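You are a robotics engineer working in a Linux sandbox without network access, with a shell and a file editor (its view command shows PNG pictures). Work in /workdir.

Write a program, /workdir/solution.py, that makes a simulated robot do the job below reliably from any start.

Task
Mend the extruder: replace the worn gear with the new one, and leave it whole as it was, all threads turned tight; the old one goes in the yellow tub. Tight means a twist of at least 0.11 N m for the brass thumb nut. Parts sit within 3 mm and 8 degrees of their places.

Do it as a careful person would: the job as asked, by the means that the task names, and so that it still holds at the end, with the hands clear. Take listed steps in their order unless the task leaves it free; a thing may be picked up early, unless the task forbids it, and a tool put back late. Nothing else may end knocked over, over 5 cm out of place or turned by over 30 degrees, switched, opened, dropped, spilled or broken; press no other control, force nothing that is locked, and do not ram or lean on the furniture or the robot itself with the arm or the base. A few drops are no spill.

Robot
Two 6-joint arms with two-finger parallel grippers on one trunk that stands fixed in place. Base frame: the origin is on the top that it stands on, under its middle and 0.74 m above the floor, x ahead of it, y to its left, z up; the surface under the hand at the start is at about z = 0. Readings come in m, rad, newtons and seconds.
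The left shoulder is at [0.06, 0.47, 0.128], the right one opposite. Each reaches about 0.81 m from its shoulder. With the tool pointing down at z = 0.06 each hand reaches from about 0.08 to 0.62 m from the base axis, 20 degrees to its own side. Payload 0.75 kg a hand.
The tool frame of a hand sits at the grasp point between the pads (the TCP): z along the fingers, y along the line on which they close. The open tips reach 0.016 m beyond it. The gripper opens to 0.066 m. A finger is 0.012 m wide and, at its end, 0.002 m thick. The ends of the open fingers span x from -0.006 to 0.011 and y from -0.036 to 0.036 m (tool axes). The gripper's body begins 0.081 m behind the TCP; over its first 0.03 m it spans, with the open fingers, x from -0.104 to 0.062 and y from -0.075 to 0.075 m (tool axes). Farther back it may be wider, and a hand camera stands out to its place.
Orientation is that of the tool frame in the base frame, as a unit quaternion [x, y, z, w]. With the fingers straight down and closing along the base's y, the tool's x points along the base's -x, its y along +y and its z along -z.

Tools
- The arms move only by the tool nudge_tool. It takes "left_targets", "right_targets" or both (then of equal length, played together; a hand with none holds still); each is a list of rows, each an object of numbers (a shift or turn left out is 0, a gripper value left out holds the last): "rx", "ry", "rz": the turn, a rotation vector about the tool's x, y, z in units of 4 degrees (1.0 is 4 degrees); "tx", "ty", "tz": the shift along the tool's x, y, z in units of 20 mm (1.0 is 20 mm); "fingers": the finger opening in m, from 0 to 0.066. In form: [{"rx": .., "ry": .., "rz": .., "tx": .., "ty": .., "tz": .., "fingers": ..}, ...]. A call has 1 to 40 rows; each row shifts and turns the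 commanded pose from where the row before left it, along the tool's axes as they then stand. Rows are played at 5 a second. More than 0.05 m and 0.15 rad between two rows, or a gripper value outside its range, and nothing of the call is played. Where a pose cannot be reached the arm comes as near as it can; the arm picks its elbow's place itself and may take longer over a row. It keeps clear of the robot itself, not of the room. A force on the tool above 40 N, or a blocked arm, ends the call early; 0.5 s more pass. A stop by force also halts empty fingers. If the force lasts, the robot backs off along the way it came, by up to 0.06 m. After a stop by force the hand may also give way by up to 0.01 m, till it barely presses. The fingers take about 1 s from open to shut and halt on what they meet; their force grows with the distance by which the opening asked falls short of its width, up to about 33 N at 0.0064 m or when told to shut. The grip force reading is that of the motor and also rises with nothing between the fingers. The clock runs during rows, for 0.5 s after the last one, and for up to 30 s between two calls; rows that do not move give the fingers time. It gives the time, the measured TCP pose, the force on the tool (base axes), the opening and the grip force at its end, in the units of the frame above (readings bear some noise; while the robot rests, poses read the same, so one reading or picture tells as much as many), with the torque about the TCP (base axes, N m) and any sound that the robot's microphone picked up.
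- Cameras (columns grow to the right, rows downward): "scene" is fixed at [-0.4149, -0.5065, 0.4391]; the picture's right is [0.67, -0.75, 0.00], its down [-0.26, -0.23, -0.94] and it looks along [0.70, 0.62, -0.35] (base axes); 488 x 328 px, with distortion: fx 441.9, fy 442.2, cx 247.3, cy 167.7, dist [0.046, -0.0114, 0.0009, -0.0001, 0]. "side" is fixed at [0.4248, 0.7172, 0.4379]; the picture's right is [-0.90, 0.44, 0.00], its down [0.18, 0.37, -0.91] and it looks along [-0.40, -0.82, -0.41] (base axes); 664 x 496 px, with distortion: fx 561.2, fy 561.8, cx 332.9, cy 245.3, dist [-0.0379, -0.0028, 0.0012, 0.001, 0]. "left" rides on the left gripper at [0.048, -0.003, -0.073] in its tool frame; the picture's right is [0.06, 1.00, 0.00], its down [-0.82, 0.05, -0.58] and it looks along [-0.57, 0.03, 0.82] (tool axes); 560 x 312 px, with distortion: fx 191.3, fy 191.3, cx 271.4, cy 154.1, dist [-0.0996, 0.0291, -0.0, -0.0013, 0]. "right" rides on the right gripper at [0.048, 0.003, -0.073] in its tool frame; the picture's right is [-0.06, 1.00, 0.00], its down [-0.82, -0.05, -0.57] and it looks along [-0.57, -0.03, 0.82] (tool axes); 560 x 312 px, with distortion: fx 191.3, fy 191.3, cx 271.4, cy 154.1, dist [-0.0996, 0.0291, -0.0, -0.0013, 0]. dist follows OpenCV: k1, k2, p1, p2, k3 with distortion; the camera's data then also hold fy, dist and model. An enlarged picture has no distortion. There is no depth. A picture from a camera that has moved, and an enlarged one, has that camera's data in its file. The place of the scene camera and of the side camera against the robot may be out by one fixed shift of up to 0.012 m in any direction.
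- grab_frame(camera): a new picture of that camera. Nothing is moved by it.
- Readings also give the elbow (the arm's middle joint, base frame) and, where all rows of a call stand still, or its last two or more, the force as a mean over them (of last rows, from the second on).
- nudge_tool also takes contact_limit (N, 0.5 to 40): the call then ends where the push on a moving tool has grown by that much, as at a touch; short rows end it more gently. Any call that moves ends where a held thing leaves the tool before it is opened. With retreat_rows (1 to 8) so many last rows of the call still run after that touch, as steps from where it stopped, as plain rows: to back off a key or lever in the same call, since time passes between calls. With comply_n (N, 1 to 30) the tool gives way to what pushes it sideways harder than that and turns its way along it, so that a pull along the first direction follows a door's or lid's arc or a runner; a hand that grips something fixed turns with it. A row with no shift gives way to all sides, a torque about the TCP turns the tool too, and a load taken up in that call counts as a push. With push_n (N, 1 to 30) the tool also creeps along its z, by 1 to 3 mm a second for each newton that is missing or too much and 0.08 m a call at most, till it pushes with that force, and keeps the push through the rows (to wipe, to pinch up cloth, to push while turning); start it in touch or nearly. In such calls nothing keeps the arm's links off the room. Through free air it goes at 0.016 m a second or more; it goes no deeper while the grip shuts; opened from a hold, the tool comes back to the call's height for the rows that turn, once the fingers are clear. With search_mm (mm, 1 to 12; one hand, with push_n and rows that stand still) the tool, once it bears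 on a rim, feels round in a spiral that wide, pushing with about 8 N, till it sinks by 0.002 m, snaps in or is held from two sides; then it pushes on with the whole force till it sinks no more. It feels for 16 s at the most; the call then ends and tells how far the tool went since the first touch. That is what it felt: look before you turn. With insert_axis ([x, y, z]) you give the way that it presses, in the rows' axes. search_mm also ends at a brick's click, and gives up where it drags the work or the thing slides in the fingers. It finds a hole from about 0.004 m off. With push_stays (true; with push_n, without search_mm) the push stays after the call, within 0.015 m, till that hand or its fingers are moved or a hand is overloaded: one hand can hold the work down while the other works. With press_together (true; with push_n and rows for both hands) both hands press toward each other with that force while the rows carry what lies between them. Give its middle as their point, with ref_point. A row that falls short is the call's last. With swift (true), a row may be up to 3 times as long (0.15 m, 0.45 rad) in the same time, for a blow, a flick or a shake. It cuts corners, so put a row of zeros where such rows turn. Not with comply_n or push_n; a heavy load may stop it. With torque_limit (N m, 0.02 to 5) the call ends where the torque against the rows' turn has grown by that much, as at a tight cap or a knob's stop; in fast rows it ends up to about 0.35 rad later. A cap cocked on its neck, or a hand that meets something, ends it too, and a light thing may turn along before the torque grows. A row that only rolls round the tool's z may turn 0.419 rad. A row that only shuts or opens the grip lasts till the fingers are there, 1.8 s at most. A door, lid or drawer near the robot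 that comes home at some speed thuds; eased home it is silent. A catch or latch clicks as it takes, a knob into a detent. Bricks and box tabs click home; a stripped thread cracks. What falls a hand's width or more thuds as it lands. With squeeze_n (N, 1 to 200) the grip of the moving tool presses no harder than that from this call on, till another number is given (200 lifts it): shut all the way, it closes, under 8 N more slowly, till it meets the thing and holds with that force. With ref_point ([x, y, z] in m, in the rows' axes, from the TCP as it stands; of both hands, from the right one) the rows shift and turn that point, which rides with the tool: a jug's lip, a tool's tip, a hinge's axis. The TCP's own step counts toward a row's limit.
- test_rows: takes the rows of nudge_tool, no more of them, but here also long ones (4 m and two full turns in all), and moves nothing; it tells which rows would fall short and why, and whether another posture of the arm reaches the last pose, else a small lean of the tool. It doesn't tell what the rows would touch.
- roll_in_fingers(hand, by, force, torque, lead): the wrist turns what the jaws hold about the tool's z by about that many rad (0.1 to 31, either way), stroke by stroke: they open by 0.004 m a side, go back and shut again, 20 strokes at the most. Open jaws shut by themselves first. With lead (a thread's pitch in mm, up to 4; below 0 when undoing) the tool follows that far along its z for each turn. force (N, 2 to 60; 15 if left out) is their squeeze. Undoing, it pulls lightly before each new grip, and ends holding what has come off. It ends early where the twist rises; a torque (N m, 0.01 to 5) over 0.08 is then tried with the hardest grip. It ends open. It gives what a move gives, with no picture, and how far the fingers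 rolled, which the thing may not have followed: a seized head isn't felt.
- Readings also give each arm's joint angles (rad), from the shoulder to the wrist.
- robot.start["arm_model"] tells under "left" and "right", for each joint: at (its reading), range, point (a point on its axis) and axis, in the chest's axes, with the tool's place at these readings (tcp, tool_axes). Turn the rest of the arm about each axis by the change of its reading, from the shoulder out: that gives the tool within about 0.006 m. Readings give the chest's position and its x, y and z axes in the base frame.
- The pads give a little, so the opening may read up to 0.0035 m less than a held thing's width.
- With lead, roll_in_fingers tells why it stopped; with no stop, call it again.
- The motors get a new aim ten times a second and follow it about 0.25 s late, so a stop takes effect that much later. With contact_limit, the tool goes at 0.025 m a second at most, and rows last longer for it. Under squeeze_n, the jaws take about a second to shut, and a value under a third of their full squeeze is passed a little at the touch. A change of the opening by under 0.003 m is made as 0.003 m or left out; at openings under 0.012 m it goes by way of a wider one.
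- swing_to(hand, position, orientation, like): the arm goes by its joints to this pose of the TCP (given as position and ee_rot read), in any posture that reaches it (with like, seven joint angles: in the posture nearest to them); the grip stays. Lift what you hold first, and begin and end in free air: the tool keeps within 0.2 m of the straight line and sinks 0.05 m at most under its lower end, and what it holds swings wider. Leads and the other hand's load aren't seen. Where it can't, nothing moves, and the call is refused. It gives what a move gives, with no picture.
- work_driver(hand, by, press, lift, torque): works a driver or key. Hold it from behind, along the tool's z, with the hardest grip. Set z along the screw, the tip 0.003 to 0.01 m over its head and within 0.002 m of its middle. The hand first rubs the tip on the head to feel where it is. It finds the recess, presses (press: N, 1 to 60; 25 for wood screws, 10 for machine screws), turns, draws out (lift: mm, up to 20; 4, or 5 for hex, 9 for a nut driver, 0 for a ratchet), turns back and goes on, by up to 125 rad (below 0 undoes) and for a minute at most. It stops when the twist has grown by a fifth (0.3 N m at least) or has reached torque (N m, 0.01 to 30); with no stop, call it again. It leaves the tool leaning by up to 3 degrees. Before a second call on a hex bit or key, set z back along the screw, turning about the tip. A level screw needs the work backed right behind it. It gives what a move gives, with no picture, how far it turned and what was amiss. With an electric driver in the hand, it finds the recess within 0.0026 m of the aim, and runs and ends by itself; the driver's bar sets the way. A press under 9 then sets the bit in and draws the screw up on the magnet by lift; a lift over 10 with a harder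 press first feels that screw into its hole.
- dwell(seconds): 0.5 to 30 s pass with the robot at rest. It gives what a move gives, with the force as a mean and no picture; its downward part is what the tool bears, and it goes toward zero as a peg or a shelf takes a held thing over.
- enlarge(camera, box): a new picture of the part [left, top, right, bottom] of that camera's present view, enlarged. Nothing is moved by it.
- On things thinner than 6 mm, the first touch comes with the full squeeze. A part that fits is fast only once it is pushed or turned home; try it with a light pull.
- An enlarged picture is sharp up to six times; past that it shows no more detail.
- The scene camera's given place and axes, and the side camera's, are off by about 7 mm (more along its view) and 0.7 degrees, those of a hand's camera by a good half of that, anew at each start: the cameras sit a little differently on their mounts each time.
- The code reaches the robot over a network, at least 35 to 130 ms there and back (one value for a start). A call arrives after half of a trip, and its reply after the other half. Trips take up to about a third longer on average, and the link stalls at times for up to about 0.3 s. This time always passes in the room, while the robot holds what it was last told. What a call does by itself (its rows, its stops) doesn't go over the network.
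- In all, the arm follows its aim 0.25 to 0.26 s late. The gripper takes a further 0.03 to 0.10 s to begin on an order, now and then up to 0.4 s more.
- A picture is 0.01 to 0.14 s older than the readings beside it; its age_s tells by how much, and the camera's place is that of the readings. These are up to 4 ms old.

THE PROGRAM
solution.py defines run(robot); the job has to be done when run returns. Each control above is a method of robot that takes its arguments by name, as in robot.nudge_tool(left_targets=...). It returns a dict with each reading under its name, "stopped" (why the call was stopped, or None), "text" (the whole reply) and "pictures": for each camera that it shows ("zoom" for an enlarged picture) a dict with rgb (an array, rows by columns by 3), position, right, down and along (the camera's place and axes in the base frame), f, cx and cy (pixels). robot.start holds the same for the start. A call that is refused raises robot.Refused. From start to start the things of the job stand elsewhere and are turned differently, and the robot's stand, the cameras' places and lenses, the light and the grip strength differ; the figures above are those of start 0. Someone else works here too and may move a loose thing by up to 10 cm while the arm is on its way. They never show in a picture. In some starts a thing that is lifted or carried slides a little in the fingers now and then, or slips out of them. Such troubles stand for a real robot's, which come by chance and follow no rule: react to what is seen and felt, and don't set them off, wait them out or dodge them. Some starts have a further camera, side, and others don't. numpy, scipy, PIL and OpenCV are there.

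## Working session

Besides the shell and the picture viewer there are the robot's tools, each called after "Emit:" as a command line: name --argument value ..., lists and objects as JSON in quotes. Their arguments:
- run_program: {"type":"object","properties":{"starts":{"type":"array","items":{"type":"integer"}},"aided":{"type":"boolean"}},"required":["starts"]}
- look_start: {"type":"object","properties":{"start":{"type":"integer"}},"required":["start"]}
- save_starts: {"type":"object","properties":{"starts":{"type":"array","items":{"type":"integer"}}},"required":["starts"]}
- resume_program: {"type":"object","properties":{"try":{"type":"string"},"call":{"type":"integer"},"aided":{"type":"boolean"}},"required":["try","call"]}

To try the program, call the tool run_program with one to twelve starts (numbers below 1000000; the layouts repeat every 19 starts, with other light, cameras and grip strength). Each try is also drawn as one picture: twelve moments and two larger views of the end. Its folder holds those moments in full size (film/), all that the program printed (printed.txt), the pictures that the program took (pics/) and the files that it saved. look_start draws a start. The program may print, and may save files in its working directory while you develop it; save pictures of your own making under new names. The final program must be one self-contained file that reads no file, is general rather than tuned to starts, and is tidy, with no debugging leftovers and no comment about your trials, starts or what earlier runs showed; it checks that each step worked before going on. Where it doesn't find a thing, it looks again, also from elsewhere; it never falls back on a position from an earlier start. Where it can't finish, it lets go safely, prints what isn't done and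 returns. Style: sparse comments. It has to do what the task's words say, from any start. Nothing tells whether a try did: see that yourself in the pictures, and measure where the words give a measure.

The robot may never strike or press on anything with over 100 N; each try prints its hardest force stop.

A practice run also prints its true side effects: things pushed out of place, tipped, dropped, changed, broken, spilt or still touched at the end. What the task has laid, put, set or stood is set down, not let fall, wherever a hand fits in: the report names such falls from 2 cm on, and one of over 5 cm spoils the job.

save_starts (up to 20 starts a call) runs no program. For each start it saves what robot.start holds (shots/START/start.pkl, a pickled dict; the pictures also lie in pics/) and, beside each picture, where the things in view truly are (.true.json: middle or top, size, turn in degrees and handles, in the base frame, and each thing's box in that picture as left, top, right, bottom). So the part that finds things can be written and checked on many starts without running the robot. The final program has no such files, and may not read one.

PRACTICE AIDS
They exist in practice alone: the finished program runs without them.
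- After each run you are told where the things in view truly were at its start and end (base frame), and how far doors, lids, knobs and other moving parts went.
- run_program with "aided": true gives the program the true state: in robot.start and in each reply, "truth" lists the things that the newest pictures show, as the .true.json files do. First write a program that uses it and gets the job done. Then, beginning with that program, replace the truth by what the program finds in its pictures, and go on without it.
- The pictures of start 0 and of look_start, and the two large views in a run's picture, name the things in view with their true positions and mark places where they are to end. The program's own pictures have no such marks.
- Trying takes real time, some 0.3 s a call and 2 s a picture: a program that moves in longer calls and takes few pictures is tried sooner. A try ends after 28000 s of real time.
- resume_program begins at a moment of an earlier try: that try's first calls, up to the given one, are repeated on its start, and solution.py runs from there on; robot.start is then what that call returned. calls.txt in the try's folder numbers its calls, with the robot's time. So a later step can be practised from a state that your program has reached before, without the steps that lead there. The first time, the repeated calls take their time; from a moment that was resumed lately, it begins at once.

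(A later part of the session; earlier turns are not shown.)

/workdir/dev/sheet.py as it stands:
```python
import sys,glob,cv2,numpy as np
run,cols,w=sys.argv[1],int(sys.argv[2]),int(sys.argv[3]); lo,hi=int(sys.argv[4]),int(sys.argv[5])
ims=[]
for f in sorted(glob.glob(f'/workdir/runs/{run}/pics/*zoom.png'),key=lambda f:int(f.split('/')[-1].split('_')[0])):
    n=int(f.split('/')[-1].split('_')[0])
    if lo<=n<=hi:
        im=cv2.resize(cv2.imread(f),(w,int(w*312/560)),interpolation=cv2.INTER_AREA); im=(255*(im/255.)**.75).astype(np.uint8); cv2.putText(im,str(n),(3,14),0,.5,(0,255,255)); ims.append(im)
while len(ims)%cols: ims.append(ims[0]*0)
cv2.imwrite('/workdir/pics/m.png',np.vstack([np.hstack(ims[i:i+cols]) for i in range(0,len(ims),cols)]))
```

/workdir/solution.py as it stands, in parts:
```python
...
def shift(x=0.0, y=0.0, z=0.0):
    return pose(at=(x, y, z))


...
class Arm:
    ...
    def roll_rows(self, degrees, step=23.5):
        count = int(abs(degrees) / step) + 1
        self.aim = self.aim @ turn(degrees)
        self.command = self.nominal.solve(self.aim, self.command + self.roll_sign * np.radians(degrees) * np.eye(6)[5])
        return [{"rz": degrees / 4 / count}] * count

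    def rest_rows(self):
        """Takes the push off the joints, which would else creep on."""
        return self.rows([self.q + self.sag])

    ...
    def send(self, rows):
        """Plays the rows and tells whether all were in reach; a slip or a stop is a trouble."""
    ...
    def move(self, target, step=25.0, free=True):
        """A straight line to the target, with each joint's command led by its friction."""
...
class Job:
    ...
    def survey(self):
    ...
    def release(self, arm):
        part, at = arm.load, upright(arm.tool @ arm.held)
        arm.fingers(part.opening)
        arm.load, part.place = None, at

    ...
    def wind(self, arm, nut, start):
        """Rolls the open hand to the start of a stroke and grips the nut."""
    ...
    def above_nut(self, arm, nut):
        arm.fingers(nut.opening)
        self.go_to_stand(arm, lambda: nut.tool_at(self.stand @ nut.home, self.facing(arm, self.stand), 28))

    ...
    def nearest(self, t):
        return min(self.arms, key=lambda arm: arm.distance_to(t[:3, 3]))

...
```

Emit:
run_program --starts '[103,104,105,106,107,108,109,110,111,112,113,114]'

```text
start 103: the program ran to its end; ended at 889 s after 636 calls; force stops 0; side effects: none; picture: runs/035_start103/film.png
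truly, at the start (base frame, m): extruder motor middle [0.142, -0.092, 0.053], turned -136.0 degrees; idler lever middle [0.125, -0.097, 0.06], turned -136.0 degrees; aluminium spacer middle [0.142, -0.07, 0.06], turned -136.0 degrees; heat sink middle [0.142, -0.092, 0.076], turned -136.0 degrees; cooling fan middle [0.142, -0.092, 0.087], turned -136.0 degrees; fan guard middle [0.142, -0.092, 0.095], turned -136.0 degrees; new gear middle [0.123, 0.233, 0.012], turned -98.0 degrees; brass thumb nut middle [0.142, -0.07, 0.104], turned -136.0 degrees; brass thumb nut middle [0.141, -0.114, 0.104], turned -136.0 degrees; worn gear middle [0.142, -0.092, 0.06], turned -136.0 degrees; yellow tub top [0.14, -0.29, 0.004], turned -68.0 degrees; extruder leaflet middle [0.391, -0.142, 0.133], turned -100.0 degrees; yellow tub middle [0.14, -0.29, 0.015], turned -68.0 degrees; spare part dish middle [0.123, 0.233, 0.006], turned -98.0 degrees; teal t-shirt middle [0.307, -0.602, 0.048], its own corners (two of the hem, then the upper outer ends) [[0.213, -0.611, 0.007], [0.318, -0.583, 0.006], [0.227, -0.732, 0.016], [0.238, -0.543, 0.005]], the middle of its top edge [0.418, -0.635, 0.009], 12% lying open
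truly, at the end (base frame, m): extruder motor middle [0.141, -0.092, 0.053], turned -135.0 degrees; idler lever middle [0.125, -0.098, 0.06], turned -135.0 degrees; aluminium spacer middle [0.141, -0.07, 0.06], turned -135.0 degrees; heat sink middle [0.141, -0.092, 0.076], turned -135.0 degrees; cooling fan middle [0.141, -0.091, 0.087], turned -135.0 degrees; fan guard middle [0.141, -0.092, 0.095], turned -135.0 degrees; new gear middle [0.141, -0.092, 0.06], turned -88.0 degrees; brass thumb nut middle [0.141, -0.07, 0.104], turned 138.0 degrees; brass thumb nut middle [0.141, -0.114, 0.104], turned -141.0 degrees; worn gear middle [0.142, -0.284, 0.012], turned -148.0 degrees; yellow tub top [0.14, -0.289, 0.004], turned -68.0 degrees; yellow tub middle [0.14, -0.289, 0.015], turned -68.0 degrees; spare part dish middle [0.123, 0.233, 0.006], turned -98.0 degrees; teal t-shirt middle [0.307, -0.602, 0.048], its own corners (two of the hem, then the upper outer ends) [[0.213, -0.611, 0.007], [0.318, -0.583, 0.006], [0.227, -0.732, 0.016], [0.238, -0.543, 0.005]], the middle of its top edge [0.418, -0.635, 0.009], 12% lying open; wash basket middle [0.315, -0.625, 0.043], turned -90.0 degrees; extruder leaflet middle [0.391, -0.142, 0.133], turned -100.0 degrees

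start 104: the program ran to its end; ended at 915 s after 638 calls; force stops 0; side effects: none; picture: runs/035_start104/film.png
truly, at the start (base frame, m): extruder motor middle [0.195, 0.066, 0.053], turned -123.0 degrees; idler lever middle [0.18, 0.057, 0.06], turned -123.0 degrees; aluminium spacer middle [0.19, 0.087, 0.06], turned -123.0 degrees; heat sink middle [0.195, 0.066, 0.076], turned -123.0 degrees; cooling fan middle [0.195, 0.066, 0.087], turned -123.0 degrees; fan guard middle [0.195, 0.066, 0.095], turned -123.0 degrees; new gear middle [0.188, 0.273, 0.012], turned -79.0 degrees; brass thumb nut middle [0.19, 0.087, 0.104], turned -123.0 degrees; brass thumb nut middle [0.2, 0.044, 0.104], turned -123.0 degrees; worn gear middle [0.195, 0.066, 0.06], turned -123.0 degrees; yellow tub top [0.178, -0.26, 0.004], turned -103.0 degrees; extruder leaflet middle [0.392, 0.04, 0.133], turned -89.0 degrees; spare part dish middle [0.188, 0.273, 0.006], turned -79.0 degrees; yellow tub middle [0.178, -0.26, 0.015], turned -103.0 degrees
truly, at the end (base frame, m): extruder motor middle [0.195, 0.066, 0.053], turned -123.0 degrees; idler lever middle [0.18, 0.057, 0.06], turned -123.0 degrees; aluminium spacer middle [0.19, 0.087, 0.06], turned -123.0 degrees; heat sink middle [0.195, 0.066, 0.076], turned -124.0 degrees; cooling fan middle [0.194, 0.066, 0.087], turned -123.0 degrees; fan guard middle [0.195, 0.066, 0.095], turned -123.0 degrees; new gear middle [0.195, 0.066, 0.06], turned -105.0 degrees; brass thumb nut middle [0.19, 0.087, 0.104], turned 49.0 degrees; brass thumb nut middle [0.199, 0.044, 0.104], turned 102.0 degrees; worn gear middle [0.179, -0.256, 0.012], turned -175.0 degrees; yellow tub top [0.178, -0.259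, 0.004], turned -103.0 degrees; teal t-shirt middle [0.307, -0.552, 0.048], its own corners (two of the hem, then the upper outer ends) [[0.213, -0.561, 0.007], [0.317, -0.534, 0.006], [0.226, -0.682, 0.016], [0.238, -0.493, 0.005]], the middle of its top edge [0.417, -0.585, 0.009], 12% lying open; yellow tub middle [0.178, -0.259, 0.015], turned -103.0 degrees; spare part dish middle [0.188, 0.273, 0.006], turned -79.0 degrees; wash basket middle [0.315, -0.575, 0.043], turned -90.0 degrees; extruder leaflet middle [0.392, 0.04, 0.133], turned -89.0 degrees

start 105: the program ran to its end; ended at 912 s after 636 calls; force stops 0; side effects: none; picture: runs/035_start105/film.png
truly, at the start (base frame, m): extruder motor middle [0.206, 0.101, 0.053], turned -94.0 degrees; idler lever middle [0.198, 0.086, 0.06], turned -94.0 degrees; aluminium spacer middle [0.192, 0.118, 0.06], turned -94.0 degrees; heat sink middle [0.207, 0.101, 0.076], turned -94.0 degrees; cooling fan middle [0.207, 0.101, 0.087], turned -94.0 degrees; fan guard middle [0.207, 0.101, 0.095], turned -94.0 degrees; new gear middle [0.333, 0.263, 0.012], turned -105.0 degrees; brass thumb nut middle [0.192, 0.118, 0.104], turned -94.0 degrees; brass thumb nut middle [0.221, 0.085, 0.104], turned -94.0 degrees; worn gear middle [0.207, 0.101, 0.06], turned -94.0 degrees; yellow tub top [0.256, -0.229, 0.004], turned -51.0 degrees; extruder leaflet middle [0.509, -0.059, 0.133], turned -96.0 degrees; yellow tub middle [0.256, -0.229, 0.015], turned -51.0 degrees; spare part dish middle [0.333, 0.263, 0.006], turned -105.0 degrees
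truly, at the end (base frame, m): extruder motor middle [0.207, 0.101, 0.053], turned -94.0 degrees; idler lever middle [0.198, 0.086, 0.06], turned -94.0 degrees; aluminium spacer middle [0.192, 0.118, 0.06], turned -94.0 degrees; heat sink middle [0.207, 0.101, 0.076], turned -94.0 degrees; cooling fan middle [0.207, 0.101, 0.087], turned -94.0 degrees; fan guard middle [0.207, 0.101, 0.095], turned -94.0 degrees; new gear middle [0.207, 0.101, 0.06], turned -140.0 degrees; brass thumb nut middle [0.192, 0.117, 0.104], turned 171.0 degrees; brass thumb nut middle [0.221, 0.084, 0.104], turned 159.0 degrees; worn gear middle [0.259, -0.225, 0.012], turned -160.0 degrees; yellow tub top [0.256, -0.228, 0.004], turned -51.0 degrees; yellow tub middle [0.256, -0.228, 0.015], turned -51.0 degrees; spare part dish middle [0.333, 0.263, 0.006], turned -105.0 degrees; teal t-shirt middle [0.407, -0.552, 0.048], its own corners (two of the hem, then the upper outer ends) [[0.313, -0.561, 0.007], [0.417, -0.534, 0.006], [0.326, -0.682, 0.016], [0.338, -0.493, 0.005]], the middle of its top edge [0.517, -0.585, 0.009], 12% lying open; wash basket middle [0.415, -0.575, 0.043], turned -90.0 degrees

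start 106: the program ran to its end; ended at 822 s after 615 calls; force stops 0; side effects: none; picture: runs/035_start106/film.png
truly, at the start (base frame, m): extruder motor middle [0.165, -0.022, 0.053], turned -130.0 degrees; idler lever middle [0.15, -0.029, 0.06], turned -130.0 degrees; aluminium spacer middle [0.163, 0.0, 0.06], turned -130.0 degrees; heat sink middle [0.165, -0.022, 0.076], turned -130.0 degrees; cooling fan middle [0.165, -0.022, 0.087], turned -130.0 degrees; fan guard middle [0.165, -0.022, 0.095], turned -130.0 degrees; new gear middle [0.299, 0.299, 0.012], turned -64.0 degrees; brass thumb nut middle [0.163, 0.0, 0.104], turned -130.0 degrees; brass thumb nut middle [0.167, -0.044, 0.104], turned -130.0 degrees; worn gear middle [0.165, -0.022, 0.06], turned -130.0 degrees; yellow tub top [0.287, -0.234, 0.004], turned -106.0 degrees; extruder leaflet middle [0.498, -0.073, 0.133], turned -90.0 degrees; yellow tub middle [0.287, -0.234, 0.015], turned -106.0 degrees; spare part dish middle [0.299, 0.299, 0.006], turned -64.0 degrees
truly, at the end (base frame, m): extruder motor middle [0.165, -0.022, 0.053], turned -129.0 degrees; idler lever middle [0.149, -0.029, 0.06], turned -129.0 degrees; aluminium spacer middle [0.163, 0.0, 0.06], turned -129.0 degrees; heat sink middle [0.165, -0.021, 0.076], turned -129.0 degrees; cooling fan middle [0.165, -0.022, 0.087], turned -129.0 degrees; fan guard middle [0.165, -0.022, 0.095], turned -129.0 degrees; new gear middle [0.165, -0.022, 0.06], turned -129.0 degrees; brass thumb nut middle [0.163, 0.0, 0.104], turned 130.0 degrees; brass thumb nut middle [0.167, -0.044, 0.104], turned 155.0 degrees; worn gear middle [0.288, -0.23, 0.012], turned -167.0 degrees; yellow tub top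 [0.287, -0.234, 0.004], turned -106.0 degrees; spare part dish middle [0.299, 0.299, 0.006], turned -64.0 degrees; yellow tub middle [0.287, -0.234, 0.015], turned -106.0 degrees; teal t-shirt middle [0.407, -0.552, 0.048], its own corners (two of the hem, then the upper outer ends) [[0.313, -0.561, 0.007], [0.417, -0.534, 0.006], [0.326, -0.682, 0.016], [0.338, -0.493, 0.005]], the middle of its top edge [0.517, -0.585, 0.009], 12% lying open; wash basket middle [0.415, -0.575, 0.043], turned -90.0 degrees

start 107: the program ran to its end; ended at 812 s after 604 calls; force stops 0; side effects: none; picture: runs/035_start107/film.png
truly, at the start (base frame, m): extruder motor middle [0.139, -0.086, 0.053], turned -84.0 degrees; idler lever middle [0.133, -0.102, 0.06], turned -84.0 degrees; aluminium spacer middle [0.122, -0.072, 0.06], turned -84.0 degrees; heat sink middle [0.139, -0.086, 0.076], turned -84.0 degrees; cooling fan middle [0.139, -0.086, 0.087], turned -84.0 degrees; fan guard middle [0.139, -0.086, 0.095], turned -84.0 degrees; new gear middle [0.223, 0.251, 0.012], turned -110.0 degrees; brass thumb nut middle [0.122, -0.072, 0.104], turned -84.0 degrees; brass thumb nut middle [0.156, -0.1, 0.104], turned -84.0 degrees; worn gear middle [0.139, -0.086, 0.06], turned -84.0 degrees; yellow tub top [0.253, -0.291, 0.004], turned -97.0 degrees; yellow tub middle [0.253, -0.291, 0.015], turned -97.0 degrees; teal t-shirt middle [0.407, -0.552, 0.048], its own corners (two of the hem, then the upper outer ends) [[0.313, -0.561, 0.007], [0.417, -0.534, 0.006], [0.326, -0.682, 0.016], [0.338, -0.493, 0.005]], the middle of its top edge [0.517, -0.585, 0.009], 12% lying open; wash basket middle [0.415, -0.575, 0.043], turned -90.0 degrees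; extruder leaflet middle [0.486, -0.039, 0.133], turned -81.0 degrees; spare part dish middle [0.223, 0.251, 0.006], turned -110.0 degrees
truly, at the end (base frame, m): extruder motor middle [0.139, -0.086, 0.053], turned -84.0 degrees; idler lever middle [0.133, -0.102, 0.06], turned -84.0 degrees; aluminium spacer middle [0.122, -0.072, 0.06], turned -84.0 degrees; heat sink middle [0.139, -0.085, 0.076], turned -85.0 degrees; cooling fan middle [0.139, -0.086, 0.087], turned -84.0 degrees; fan guard middle [0.138, -0.086, 0.095], turned -84.0 degrees; new gear middle [0.139, -0.086, 0.06], turned -82.0 degrees; brass thumb nut middle [0.122, -0.072, 0.104], turned -126.0 degrees; brass thumb nut middle [0.156, -0.1, 0.104], turned -149.0 degrees; worn gear middle [0.254, -0.288, 0.012], turned -172.0 degrees; yellow tub top [0.253, -0.29, 0.004], turned -97.0 degrees; yellow tub middle [0.253, -0.29, 0.015], turned -97.0 degrees; spare part dish middle [0.223, 0.251, 0.006], turned -110.0 degrees; teal t-shirt middle [0.407, -0.552, 0.048], its own corners (two of the hem, then the upper outer ends) [[0.313, -0.561, 0.007], [0.417, -0.534, 0.006], [0.326, -0.682, 0.016], [0.338, -0.493, 0.005]], the middle of its top edge [0.517, -0.585, 0.009], 12% lying open; wash basket middle [0.415, -0.575, 0.043], turned -90.0 degrees

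start 108: the program ran to its end; ended at 924 s after 677 calls; force stops 0; side effects: none; picture: runs/035_start108/film.png
truly, at the start (base frame, m): extruder motor middle [0.123, 0.114, 0.053], turned -92.0 degrees; idler lever middle [0.115, 0.099, 0.06], turned -92.0 degrees; aluminium spacer middle [0.108, 0.13, 0.06], turned -92.0 degrees; heat sink middle [0.123, 0.114, 0.076], turned -92.0 degrees; cooling fan middle [0.123, 0.114, 0.087], turned -92.0 degrees; fan guard middle [0.123, 0.114, 0.095], turned -92.0 degrees; new gear middle [0.212, 0.288, 0.012], turned -86.0 degrees; brass thumb nut middle [0.108, 0.13, 0.104], turned -92.0 degrees; brass thumb nut middle [0.138, 0.098, 0.104], turned -92.0 degrees; worn gear middle [0.123, 0.114, 0.06], turned -92.0 degrees; teal t-shirt middle [0.357, -0.502, 0.048], its own corners (two of the hem, then the upper outer ends) [[0.263, -0.511, 0.007], [0.367, -0.484, 0.006], [0.276, -0.632, 0.016], [0.288, -0.443, 0.005]], the middle of its top edge [0.467, -0.535, 0.009], 12% lying open; wash basket middle [0.365, -0.525, 0.043], turned -90.0 degrees; yellow tub middle [0.256, -0.253, 0.015], turned -87.0 degrees; spare part dish middle [0.212, 0.288, 0.006], turned -86.0 degrees
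truly, at the end (base frame, m): extruder motor middle [0.124, 0.114, 0.053], turned -92.0 degrees; idler lever middle [0.116, 0.099, 0.06], turned -92.0 degrees; aluminium spacer middle [0.109, 0.13, 0.06], turned -92.0 degrees; heat sink middle [0.124, 0.114, 0.076], turned -92.0 degrees; cooling fan middle [0.124, 0.115, 0.087], turned -92.0 degrees; fan guard middle [0.124, 0.115, 0.095], turned -92.0 degrees; new gear middle [0.124, 0.114, 0.06], turned -89.0 degrees; brass thumb nut middle [0.109, 0.13, 0.104], turned -157.0 degrees; brass thumb nut middle [0.139, 0.099, 0.104], turned -171.0 degrees; worn gear middle [0.257, -0.25, 0.012], turned -119.0 degrees; yellow tub top [0.257, -0.251, 0.004], turned -87.0 degrees; spare part dish middle [0.212, 0.288, 0.006], turned -86.0 degrees; teal t-shirt middle [0.357, -0.502, 0.048], its own corners (two of the hem, then the upper outer ends) [[0.263, -0.511, 0.007], [0.367, -0.484, 0.006], [0.276, -0.632, 0.016], [0.288, -0.443, 0.005]], the middle of its top edge [0.467, -0.535, 0.009], 12% lying open; yellow tub middle [0.257, -0.251, 0.015], turned -87.0 degrees; wash basket middle [0.365, -0.525, 0.043], turned -90.0 degrees

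start 109: the program ran to its end; ended at 943 s after 682 calls; force stops 0; side effects: none; picture: runs/035_start109/film.png
truly, at the start (base frame, m): extruder motor middle [0.178, 0.064, 0.053], turned -135.0 degrees; idler lever middle [0.162, 0.059, 0.06], turned -135.0 degrees; aluminium spacer middle [0.178, 0.086, 0.06], turned -135.0 degrees; heat sink middle [0.178, 0.064, 0.076], turned -135.0 degrees; cooling fan middle [0.178, 0.064, 0.087], turned -135.0 degrees; fan guard middle [0.178, 0.064, 0.095], turned -135.0 degrees; new gear middle [0.243, 0.248, 0.012], turned -64.0 degrees; brass thumb nut middle [0.178, 0.086, 0.104], turned -135.0 degrees; brass thumb nut middle [0.178, 0.042, 0.104], turned -135.0 degrees; worn gear middle [0.178, 0.064, 0.06], turned -135.0 degrees; yellow tub top [0.228, -0.255, 0.004], turned -116.0 degrees; extruder leaflet middle [0.457, -0.055, 0.133], turned -95.0 degrees; spare part dish middle [0.243, 0.248, 0.006], turned -64.0 degrees; yellow tub middle [0.228, -0.255, 0.015], turned -116.0 degrees
truly, at the end (base frame, m): extruder motor middle [0.178, 0.065, 0.053], turned -135.0 degrees; idler lever middle [0.162, 0.059, 0.06], turned -135.0 degrees; aluminium spacer middle [0.178, 0.087, 0.06], turned -135.0 degrees; heat sink middle [0.178, 0.065, 0.076], turned -135.0 degrees; cooling fan middle [0.178, 0.065, 0.087], turned -136.0 degrees; fan guard middle [0.178, 0.064, 0.095], turned -136.0 degrees; new gear middle [0.178, 0.065, 0.06], turned -115.0 degrees; brass thumb nut middle [0.178, 0.087, 0.104], turned 108.0 degrees; brass thumb nut middle [0.178, 0.043, 0.104], turned 105.0 degrees; worn gear middle [0.229, -0.25, 0.012], turned -140.0 degrees; yellow tub top [0.228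, -0.254, 0.004], turned -116.0 degrees; yellow tub middle [0.228, -0.254, 0.015], turned -116.0 degrees; spare part dish middle [0.243, 0.248, 0.006], turned -64.0 degrees; teal t-shirt middle [0.357, -0.552, 0.048], its own corners (two of the hem, then the upper outer ends) [[0.263, -0.561, 0.007], [0.368, -0.533, 0.006], [0.277, -0.681, 0.016], [0.288, -0.493, 0.005]], the middle of its top edge [0.468, -0.585, 0.009], 12% lying open; wash basket middle [0.365, -0.575, 0.043], turned -90.0 degrees

start 110: the program ran to its end; ended at 827 s after 602 calls; force stops 0; side effects: none; picture: runs/035_start110/film.png
truly, at the start (base frame, m): extruder motor middle [0.208, 0.029, 0.053], turned -141.0 degrees; idler lever middle [0.191, 0.025, 0.06], turned -141.0 degrees; aluminium spacer middle [0.21, 0.05, 0.06], turned -141.0 degrees; heat sink middle [0.208, 0.029, 0.076], turned -141.0 degrees; cooling fan middle [0.208, 0.029, 0.087], turned -141.0 degrees; fan guard middle [0.208, 0.029, 0.095], turned -141.0 degrees; new gear middle [0.228, 0.2, 0.012], turned -85.0 degrees; brass thumb nut middle [0.21, 0.05, 0.104], turned -141.0 degrees; brass thumb nut middle [0.205, 0.007, 0.104], turned -141.0 degrees; worn gear middle [0.208, 0.029, 0.06], turned -141.0 degrees; yellow tub top [0.234, -0.229, 0.004], turned -78.0 degrees; extruder leaflet middle [0.494, -0.062, 0.133], turned -101.0 degrees; yellow tub middle [0.234, -0.229, 0.015], turned -78.0 degrees; spare part dish middle [0.228, 0.2, 0.006], turned -85.0 degrees
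truly, at the end (base frame, m): extruder motor middle [0.208, 0.029, 0.053], turned -141.0 degrees; idler lever middle [0.191, 0.025, 0.06], turned -141.0 degrees; aluminium spacer middle [0.21, 0.051, 0.06], turned -141.0 degrees; heat sink middle [0.208, 0.028, 0.076], turned -141.0 degrees; cooling fan middle [0.208, 0.028, 0.087], turned -141.0 degrees; fan guard middle [0.207, 0.029, 0.095], turned -141.0 degrees; new gear middle [0.208, 0.029, 0.06], turned -139.0 degrees; brass thumb nut middle [0.21, 0.05, 0.104], turned 67.0 degrees; brass thumb nut middle [0.205, 0.007, 0.104], turned 65.0 degrees; worn gear middle [0.237, -0.225, 0.012], turned -159.0 degrees; yellow tub top [0.235, -0.228, 0.004], turned -78.0 degrees; yellow tub middle [0.235, -0.228, 0.015], turned -78.0 degrees; spare part dish middle [0.228, 0.2, 0.006], turned -85.0 degrees; teal t-shirt middle [0.407, -0.552, 0.048], its own corners (two of the hem, then the upper outer ends) [[0.313, -0.56, 0.007], [0.418, -0.533, 0.006], [0.327, -0.681, 0.016], [0.338, -0.493, 0.005]], the middle of its top edge [0.518, -0.585, 0.009], 12% lying open; wash basket middle [0.415, -0.575, 0.043], turned -90.0 degrees

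start 111: the program ran to its end; ended at 830 s after 614 calls; force stops 0; side effects: none; picture: runs/035_start111/film.png
truly, at the start (base frame, m): extruder motor middle [0.262, 0.004, 0.053], turned -96.0 degrees; idler lever middle [0.253, -0.01, 0.06], turned -96.0 degrees; aluminium spacer middle [0.248, 0.021, 0.06], turned -96.0 degrees; heat sink middle [0.262, 0.004, 0.076], turned -96.0 degrees; cooling fan middle [0.262, 0.004, 0.087], turned -96.0 degrees; fan guard middle [0.262, 0.004, 0.095], turned -96.0 degrees; new gear middle [0.224, 0.326, 0.012], turned -127.0 degrees; brass thumb nut middle [0.248, 0.021, 0.104], turned -96.0 degrees; brass thumb nut middle [0.275, -0.013, 0.104], turned -96.0 degrees; worn gear middle [0.262, 0.004, 0.06], turned -96.0 degrees; yellow tub top [0.168, -0.173, 0.004], turned -71.0 degrees; extruder leaflet middle [0.449, 0.023, 0.133], turned -92.0 degrees; spare part dish middle [0.224, 0.326, 0.006], turned -127.0 degrees; yellow tub middle [0.168, -0.173, 0.015], turned -71.0 degrees
truly, at the end (base frame, m): extruder motor middle [0.261, 0.005, 0.053], turned -97.0 degrees; idler lever middle [0.252, -0.01, 0.06], turned -97.0 degrees; aluminium spacer middle [0.248, 0.022, 0.06], turned -97.0 degrees; heat sink middle [0.261, 0.004, 0.076], turned -97.0 degrees; cooling fan middle [0.262, 0.004, 0.087], turned -97.0 degrees; fan guard middle [0.262, 0.005, 0.095], turned -97.0 degrees; new gear middle [0.261, 0.005, 0.06], turned -154.0 degrees; brass thumb nut middle [0.248, 0.022, 0.104], turned 177.0 degrees; brass thumb nut middle [0.275, -0.012, 0.104], turned 151.0 degrees; worn gear middle [0.171, -0.17, 0.012], turned -146.0 degrees; yellow tub top [0.168, -0.173, 0.004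], turned -71.0 degrees; spare part dish middle [0.224, 0.326, 0.006], turned -127.0 degrees; teal t-shirt middle [0.357, -0.502, 0.048], its own corners (two of the hem, then the upper outer ends) [[0.263, -0.511, 0.007], [0.367, -0.484, 0.006], [0.276, -0.632, 0.016], [0.288, -0.443, 0.005]], the middle of its top edge [0.467, -0.535, 0.009], 12% lying open; wash basket middle [0.365, -0.525, 0.043], turned -90.0 degrees; yellow tub middle [0.168, -0.173, 0.015], turned -71.0 degrees

start 112: the program ran to its end; ended at 849 s after 618 calls; force stops 0; side effects: none; picture: runs/035_start112/film.png
truly, at the start (base frame, m): extruder motor middle [0.236, -0.04, 0.053], turned -111.0 degrees; idler lever middle [0.223, -0.052, 0.06], turned -111.0 degrees; aluminium spacer middle [0.227, -0.02, 0.06], turned -111.0 degrees; heat sink middle [0.236, -0.04, 0.076], turned -111.0 degrees; cooling fan middle [0.236, -0.04, 0.087], turned -111.0 degrees; fan guard middle [0.236, -0.04, 0.095], turned -111.0 degrees; new gear middle [0.14, 0.269, 0.012], turned -122.0 degrees; brass thumb nut middle [0.227, -0.02, 0.104], turned -111.0 degrees; brass thumb nut middle [0.245, -0.06, 0.104], turned -111.0 degrees; worn gear middle [0.236, -0.04, 0.06], turned -111.0 degrees; yellow tub top [0.175, -0.246, 0.004], turned -65.0 degrees; extruder leaflet middle [0.42, -0.02, 0.133], turned -91.0 degrees; yellow tub middle [0.175, -0.246, 0.015], turned -65.0 degrees; spare part dish middle [0.14, 0.269, 0.006], turned -122.0 degrees; teal t-shirt middle [0.307, -0.552, 0.048], its own corners (two of the hem, then the upper outer ends) [[0.213, -0.561, 0.007], [0.318, -0.533, 0.006], [0.227, -0.681, 0.016], [0.238, -0.493, 0.005]], the middle of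 its top edge [0.418, -0.585, 0.009], 12% lying open; wash basket middle [0.315, -0.575, 0.043], turned -90.0 degrees
truly, at the end (base frame, m): extruder motor middle [0.236, -0.04, 0.053], turned -111.0 degrees; idler lever middle [0.223, -0.052, 0.06], turned -110.0 degrees; aluminium spacer middle [0.227, -0.02, 0.06], turned -111.0 degrees; heat sink middle [0.236, -0.04, 0.076], turned -110.0 degrees; cooling fan middle [0.236, -0.04, 0.087], turned -111.0 degrees; fan guard middle [0.235, -0.04, 0.095], turned -110.0 degrees; new gear middle [0.236, -0.04, 0.06], turned -123.0 degrees; brass thumb nut middle [0.227, -0.02, 0.104], turned -172.0 degrees; brass thumb nut middle [0.245, -0.06, 0.104], turned -159.0 degrees; worn gear middle [0.177, -0.243, 0.012], turned -149.0 degrees; yellow tub top [0.175, -0.246, 0.004], turned -65.0 degrees; teal t-shirt middle [0.307, -0.552, 0.048], its own corners (two of the hem, then the upper outer ends) [[0.213, -0.561, 0.007], [0.318, -0.533, 0.006], [0.227, -0.681, 0.016], [0.238, -0.493, 0.005]], the middle of its top edge [0.418, -0.585, 0.009], 12% lying open; spare part dish middle [0.14, 0.269, 0.006], turned -122.0 degrees; yellow tub middle [0.175, -0.246, 0.015], turned -65.0 degrees; wash basket middle [0.315, -0.575, 0.043], turned -90.0 degrees

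start 113: the program ran to its end; ended at 839 s after 611 calls; force stops 0; side effects: none; picture: runs/035_start113/film.png
truly, at the start (base frame, m): extruder motor middle [0.198, 0.048, 0.053], turned -60.0 degrees; idler lever middle [0.2, 0.031, 0.06], turned -60.0 degrees; aluminium spacer middle [0.177, 0.054, 0.06], turned -60.0 degrees; heat sink middle [0.198, 0.048, 0.076], turned -60.0 degrees; cooling fan middle [0.198, 0.048, 0.087], turned -60.0 degrees; fan guard middle [0.198, 0.048, 0.095], turned -60.0 degrees; new gear middle [0.206, 0.286, 0.012], turned -58.0 degrees; brass thumb nut middle [0.177, 0.054, 0.104], turned -60.0 degrees; brass thumb nut middle [0.22, 0.042, 0.104], turned -60.0 degrees; worn gear middle [0.198, 0.048, 0.06], turned -60.0 degrees; yellow tub top [0.185, -0.241, 0.004], turned -82.0 degrees; extruder leaflet middle [0.41, 0.0, 0.133], turned -92.0 degrees; spare part dish middle [0.206, 0.286, 0.006], turned -58.0 degrees; yellow tub middle [0.185, -0.241, 0.015], turned -82.0 degrees
truly, at the end (base frame, m): extruder motor middle [0.193, 0.05, 0.053], turned -65.0 degrees; idler lever middle [0.193, 0.032, 0.06], turned -65.0 degrees; aluminium spacer middle [0.173, 0.057, 0.06], turned -65.0 degrees; heat sink middle [0.193, 0.049, 0.076], turned -65.0 degrees; cooling fan middle [0.193, 0.05, 0.087], turned -65.0 degrees; fan guard middle [0.193, 0.05, 0.095], turned -65.0 degrees; new gear middle [0.193, 0.05, 0.06], turned -32.0 degrees; brass thumb nut middle [0.173, 0.057, 0.104], turned -131.0 degrees; brass thumb nut middle [0.214, 0.042, 0.104], turned -129.0 degrees; worn gear middle [0.186, -0.237, 0.012], turned -153.0 degrees; yellow tub top [0.185, -0.24, 0.004], turned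 -83.0 degrees; spare part dish middle [0.206, 0.286, 0.006], turned -58.0 degrees; teal t-shirt middle [0.307, -0.552, 0.048], its own corners (two of the hem, then the upper outer ends) [[0.213, -0.561, 0.007], [0.318, -0.533, 0.006], [0.227, -0.681, 0.016], [0.238, -0.493, 0.005]], the middle of its top edge [0.418, -0.585, 0.009], 12% lying open; yellow tub middle [0.185, -0.24, 0.015], turned -83.0 degrees; wash basket middle [0.315, -0.575, 0.043], turned -90.0 degrees

start 114: the program ran to its end; ended at 950 s after 719 calls; force stops 0; side effects: none; picture: runs/035_start114/film.png
truly, at the start (base frame, m): extruder motor middle [0.184, -0.008, 0.053], turned -44.0 degrees; idler lever middle [0.19, -0.024, 0.06], turned -44.0 degrees; aluminium spacer middle [0.162, -0.008, 0.06], turned -44.0 degrees; heat sink middle [0.184, -0.008, 0.076], turned -44.0 degrees; cooling fan middle [0.184, -0.008, 0.087], turned -44.0 degrees; fan guard middle [0.184, -0.008, 0.095], turned -44.0 degrees; new gear middle [0.281, 0.289, 0.012], turned -87.0 degrees; brass thumb nut middle [0.162, -0.008, 0.104], turned -44.0 degrees; brass thumb nut middle [0.206, -0.007, 0.104], turned -44.0 degrees; worn gear middle [0.184, -0.008, 0.06], turned -44.0 degrees; yellow tub top [0.195, -0.211, 0.004], turned -97.0 degrees; extruder leaflet middle [0.424, -0.04, 0.133], turned -96.0 degrees; yellow tub middle [0.195, -0.211, 0.015], turned -97.0 degrees; spare part dish middle [0.281, 0.289, 0.006], turned -87.0 degrees; teal t-shirt middle [0.357, -0.502, 0.048], its own corners (two of the hem, then the upper outer ends) [[0.263, -0.511, 0.007], [0.367, -0.484, 0.006], [0.276, -0.632, 0.016], [0.288, -0.443, 0.005]], the middle of its top edge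 [0.467, -0.535, 0.009], 12% lying open; wash basket middle [0.365, -0.525, 0.043], turned -90.0 degrees
truly, at the end (base frame, m): extruder motor middle [0.184, -0.008, 0.053], turned -44.0 degrees; idler lever middle [0.19, -0.024, 0.06], turned -44.0 degrees; aluminium spacer middle [0.162, -0.008, 0.06], turned -44.0 degrees; heat sink middle [0.185, -0.008, 0.076], turned -44.0 degrees; cooling fan middle [0.185, -0.008, 0.087], turned -44.0 degrees; fan guard middle [0.184, -0.008, 0.095], turned -44.0 degrees; new gear middle [0.184, -0.008, 0.06], turned -56.0 degrees; brass thumb nut middle [0.162, -0.008, 0.104], turned -139.0 degrees; brass thumb nut middle [0.206, -0.007, 0.104], turned -38.0 degrees; worn gear middle [0.197, -0.208, 0.012], turned -152.0 degrees; yellow tub top [0.196, -0.211, 0.004], turned -97.0 degrees; spare part dish middle [0.281, 0.289, 0.006], turned -87.0 degrees; teal t-shirt middle [0.357, -0.502, 0.048], its own corners (two of the hem, then the upper outer ends) [[0.263, -0.511, 0.007], [0.367, -0.484, 0.006], [0.276, -0.632, 0.016], [0.288, -0.443, 0.005]], the middle of its top edge [0.467, -0.535, 0.009], 12% lying open; yellow tub middle [0.196, -0.211, 0.015], turned -97.0 degrees; wash basket middle [0.365, -0.525, 0.043], turned -90.0 degrees
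```

```bash
cd /workdir && for d in runs/035_start*; do echo -n "$d: $(wc -l < $d/calls.txt) calls; printed: [$(cat $d/printed.txt)] swings: "; grep swing $d/calls.txt | awk '{printf "%s ", $1}'; echo; done; cmp solution.py runs/035_start114/solution.py && echo same
```

```text
runs/035_start103: 636 calls; printed: [] swings: 1 2 
runs/035_start104: 638 calls; printed: [] swings: 1 2 
runs/035_start105: 636 calls; printed: [] swings: 1 2 
runs/035_start106: 615 calls; printed: [] swings: 1 2 
runs/035_start107: 604 calls; printed: [] swings: 1 2 
runs/035_start108: 677 calls; printed: [] swings: 1 2 
runs/035_start109: 682 calls; printed: [] swings: 1 2 
runs/035_start110: 602 calls; printed: [] swings: 1 2 
runs/035_start111: 614 calls; printed: [] swings: 1 2 
runs/035_start112: 618 calls; printed: [] swings: 1 2 
runs/035_start113: 611 calls; printed: [] swings: 1 2 
runs/035_start114: 719 calls; printed: [] swings: 1 2 444 
same
```

View /workdir/runs/035_start113/film.png

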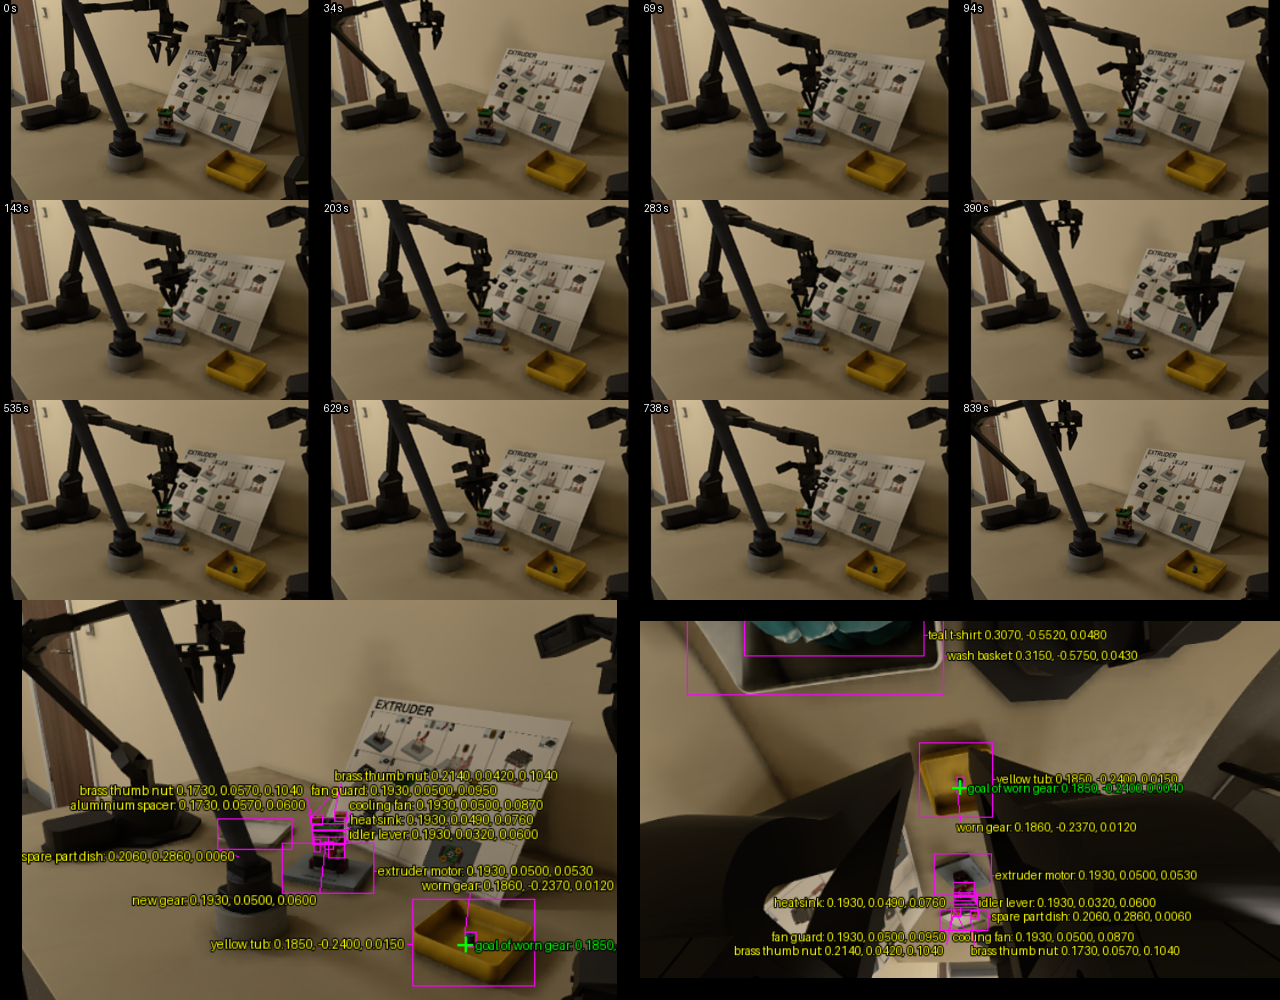

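```bash
cd /workdir && cat > dev/diag2.py <<'EOF'
def run(robot):
    job = Job(robot)
    job.survey()
    arm = job.nearest(job.stand)
    def yaws():
        r = robot.grab_frame(camera=arm.side)
        return [t['yaw'] for t in r['truth'] if 'centre' in t and t['name'] in ('brass thumb nut', 'extruder motor')]
    for nut in job.nuts:
        job.above_nut(arm, nut)
        idle = []
        arm.send(arm.rest_rows() + arm.roll_rows(-40 - arm.roll))
        for _ in range(6):
            arm.send(arm.roll_rows(5)); idle.append(-arm.twist)
        print('free', np.round(idle, 3))
        job.wind(arm, nut, -10)
        print('gripped', yaws(), round(arm.roll, 1))
        out = []
        for k in range(9):
            arm.send(arm.roll_rows(1.5))
            out.append('%.1f:%.3f%s' % (arm.roll, -arm.twist - np.median(idle), yaws()))
        print(' '.join(out))
        job.release(arm)
        arm.move(shift(z=20) @ arm.tool, step=8)
EOF
cat src/*.py dev/diag2.py > solution.py; sed -n 432,462p runs/035_start114/calls.txt | tr '\n' ';'; ls runs/035_start114/pics | grep zoom.png | tr '\n' ' ' | tail -c 900
```

```text
432 586.7 s nudge_tool;433 588.7 s nudge_tool;434 590.7 s nudge_tool;435 590.8 s enlarge;436 592.6 s nudge_tool;437 592.7 s enlarge;438 594.1 s nudge_tool;439 595.3 s nudge_tool;440 597.1 s nudge_tool;441 598.5 s nudge_tool;442 598.5 s enlarge;443 599.7 s nudge_tool;444 600.5 s swing_to;445 602.2 s nudge_tool;446 603.6 s nudge_tool;447 606.4 s nudge_tool;448 606.4 s enlarge;449 609.5 s enlarge;450 618.5 s nudge_tool;451 621.7 s nudge_tool;452 623.6 s nudge_tool;453 623.7 s enlarge;454 625.5 s nudge_tool;455 625.6 s enlarge;456 627.1 s nudge_tool;457 628.4 s nudge_tool;458 629.8 s nudge_tool;459 630.8 s nudge_tool;460 632.7 s nudge_tool;461 634.0 s nudge_tool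;462 634.1 s enlarge;ng 452_zoom.png 454_zoom.png 459_zoom.png 462_zoom.png 464_zoom.png 465_zoom.png 470_zoom.png 473_zoom.png 476_zoom.png 477_zoom.png 483_zoom.png 485_zoom.png 490_zoom.png 496_zoom.png 497_zoom.png 502_zoom.png 504_zoom.png 511_zoom.png 514_zoom.png 519_zoom.png 525_zoom.png 527_zoom.png 532_zoom.png 535_zoom.png 537_zoom.png 538_zoom.png 544_zoom.png 546_zoom.png 548_zoom.png 551_zoom.png 552_zoom.png 558_zoom.png 560_zoom.png 567_zoom.png 570_zoom.png 572_zoom.png 573_zoom.png 578_zoom.png 579_zoom.png 582_zoom.png 584_zoom.png 586_zoom.png 593_zoom.png 599_zoom.png 605_zoom.png 611_zoom.png 618_zoom.png 632_zoom.png 659_zoom.png 660_zoom.png 665_zoom.png 667_zoom.png 672_zoom.png 675_zoom.png 677_zoom.png 678_zoom.png 684_zoom.png 685_zoom.png 688_zoom.png 690_zoom.png 692_zoom.png 700_zoom.png 706_zoom.png 712_zoom.png 718_zoom.png 725_zoom.png 739_zoom.png 771_zoom.png 772_zoom.png 
```

Emit:
resume_program --try "035_start114" --call 719 --aided true

```text
start 114: the program crashed; ended at 950 s after 0 calls; force stops 0; side effects: none; picture: runs/036_start114/film.png
truly, at the start (base frame, m): extruder motor middle [0.184, -0.008, 0.053], turned -44.0 degrees; idler lever middle [0.19, -0.024, 0.06], turned -44.0 degrees; aluminium spacer middle [0.162, -0.008, 0.06], turned -44.0 degrees; heat sink middle [0.184, -0.008, 0.076], turned -44.0 degrees; cooling fan middle [0.184, -0.008, 0.087], turned -44.0 degrees; fan guard middle [0.184, -0.008, 0.095], turned -44.0 degrees; new gear middle [0.281, 0.289, 0.012], turned -87.0 degrees; brass thumb nut middle [0.162, -0.008, 0.104], turned -44.0 degrees; brass thumb nut middle [0.206, -0.007, 0.104], turned -44.0 degrees; worn gear middle [0.184, -0.008, 0.06],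 turned -44.0 degrees; yellow tub top [0.195, -0.211, 0.004], turned -97.0 degrees; extruder leaflet middle [0.424, -0.04, 0.133], turned -96.0 degrees; yellow tub middle [0.195, -0.211, 0.015], turned -97.0 degrees; spare part dish middle [0.281, 0.289, 0.006], turned -87.0 degrees; teal t-shirt middle [0.357, -0.502, 0.048], its own corners (two of the hem, then the upper outer ends) [[0.263, -0.511, 0.007], [0.367, -0.484, 0.006], [0.276, -0.632, 0.016], [0.288, -0.443, 0.005]], the middle of its top edge [0.467, -0.535, 0.009], 12% lying open; wash basket middle [0.365, -0.525, 0.043], turned -90.0 degrees
truly, at the end (base frame, m): extruder motor middle [0.184, -0.008, 0.053], turned -44.0 degrees; idler lever middle [0.19, -0.024, 0.06], turned -44.0 degrees; aluminium spacer middle [0.162, -0.008, 0.06], turned -44.0 degrees; heat sink middle [0.185, -0.008, 0.076], turned -44.0 degrees; cooling fan middle [0.185, -0.008, 0.087], turned -44.0 degrees; fan guard middle [0.184, -0.008, 0.095], turned -44.0 degrees; new gear middle [0.184, -0.008, 0.06], turned -56.0 degrees; brass thumb nut middle [0.162, -0.008, 0.104], turned -139.0 degrees; brass thumb nut middle [0.206, -0.007, 0.104], turned -38.0 degrees; worn gear middle [0.197, -0.208, 0.012], turned -152.0 degrees; yellow tub top [0.196, -0.211, 0.004], turned -97.0 degrees; spare part dish middle [0.281, 0.289, 0.006], turned -87.0 degrees; teal t-shirt middle [0.357, -0.502, 0.048], its own corners (two of the hem, then the upper outer ends) [[0.263, -0.511, 0.007], [0.367, -0.484, 0.006], [0.276, -0.632, 0.016], [0.288, -0.443, 0.005]], the middle of its top edge [0.467, -0.535, 0.009], 12% lying open; yellow tub middle [0.196, -0.211, 0.015], turned -97.0 degrees; wash basket middle [0.365, -0.525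, 0.043], turned -90.0 degrees
Traceback (most recent call last):
  File "solution.py", line 1459, in run
    job = Job(robot)
  File "solution.py", line 880, in __init__
    self.arms = [Arm(robot, side) for side in ("left", "right")]
                 ~~~^^^^^^^^^^^^^
  File "solution.py", line 559, in __init__
    self.lens = View(robot.start["pictures"][side])
                     ~~~~~~~~~~~~~~~~~~~~~~~^^^^^^
KeyError: 'left'
```

```bash
cd /workdir && sed -i 's/^    job = Job(robot)$/    for side in ("left", "right"):\n        robot.start["pictures"][side] = robot.grab_frame(camera=side)["pictures"][side]\n    job = Job(robot)/' dev/diag2.py && cat src/*.py dev/diag2.py > solution.py && python3 dev/sheet.py 035_start114 4 360 476 540
```

```text
(no output)
```

Emit:
resume_program --try "035_start114" --call 719 --aided true

```text
start 114: the program ran to its end; ended at 1051 s after 127 calls; force stops 0; side effects: none; picture: runs/037_start114/film.png
truly, at the start (base frame, m): extruder motor middle [0.184, -0.008, 0.053], turned -44.0 degrees; idler lever middle [0.19, -0.024, 0.06], turned -44.0 degrees; aluminium spacer middle [0.162, -0.008, 0.06], turned -44.0 degrees; heat sink middle [0.184, -0.008, 0.076], turned -44.0 degrees; cooling fan middle [0.184, -0.008, 0.087], turned -44.0 degrees; fan guard middle [0.184, -0.008, 0.095], turned -44.0 degrees; new gear middle [0.281, 0.289, 0.012], turned -87.0 degrees; brass thumb nut middle [0.162, -0.008, 0.104], turned -44.0 degrees; brass thumb nut middle [0.206, -0.007, 0.104], turned -44.0 degrees; worn gear middle [0.184, -0.008, 0.06], turned -44.0 degrees; yellow tub top [0.195, -0.211, 0.004], turned -97.0 degrees; extruder leaflet middle [0.424, -0.04, 0.133], turned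 -96.0 degrees; yellow tub middle [0.195, -0.211, 0.015], turned -97.0 degrees; spare part dish middle [0.281, 0.289, 0.006], turned -87.0 degrees; teal t-shirt middle [0.357, -0.502, 0.048], its own corners (two of the hem, then the upper outer ends) [[0.263, -0.511, 0.007], [0.367, -0.484, 0.006], [0.276, -0.632, 0.016], [0.288, -0.443, 0.005]], the middle of its top edge [0.467, -0.535, 0.009], 12% lying open; wash basket middle [0.365, -0.525, 0.043], turned -90.0 degrees
truly, at the end (base frame, m): extruder motor middle [0.184, -0.008, 0.053], turned -44.0 degrees; idler lever middle [0.19, -0.024, 0.06], turned -44.0 degrees; aluminium spacer middle [0.162, -0.008, 0.06], turned -44.0 degrees; heat sink middle [0.185, -0.008, 0.076], turned -44.0 degrees; cooling fan middle [0.185, -0.008, 0.087], turned -44.0 degrees; fan guard middle [0.184, -0.008, 0.095], turned -44.0 degrees; new gear middle [0.184, -0.008, 0.06], turned -56.0 degrees; brass thumb nut middle [0.162, -0.008, 0.104], turned -147.0 degrees; brass thumb nut middle [0.206, -0.007, 0.104], turned -46.0 degrees; worn gear middle [0.197, -0.208, 0.012], turned -152.0 degrees; yellow tub top [0.196, -0.211, 0.004], turned -97.0 degrees; yellow tub middle [0.196, -0.211, 0.015], turned -97.0 degrees; extruder leaflet middle [0.424, -0.04, 0.133], turned -96.0 degrees; spare part dish middle [0.281, 0.289, 0.006], turned -87.0 degrees
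free [0.145 0.145 0.127 0.137 0.092 0.147]
gripped [-44.0, -139.0, -38.0] -11.3
-10.4:0.096[-44.0, -139.0, -38.0] -9.3:0.195[-44.0, -139.0, -39.0] -7.8:0.114[-44.0, -139.0, -39.0] -6.5:0.156[-44.0, -139.0, -40.0] -4.8:0.218[-44.0, -139.0, -41.0] -3.2:0.190[-44.0, -139.0, -42.0] -1.9:0.190[-44.0, -139.0, -43.0] -0.2:0.257[-44.0, -139.0, -45.0] 1.2:0.255[-44.0, -139.0, -46.0]
free [0.124 0.113 0.143 0.09  0.101 0.126]
gripped [-44.0, -139.0, -46.0] -9.8
-9.1:0.226[-44.0, -140.0, -46.0] -7.5:0.207[-44.0, -141.0, -46.0] -6.5:0.161[-44.0, -142.0, -46.0] -4.9:0.158[-44.0, -144.0, -46.0] -3.3:0.196[-44.0, -145.0, -46.0] -1.9:0.158[-44.0, -146.0, -46.0] -0.3:0.248[-44.0, -146.0, -46.0] 1.3:0.169[-44.0, -147.0, -46.0] 2.8:0.198[-44.0, -147.0, -46.0]
```

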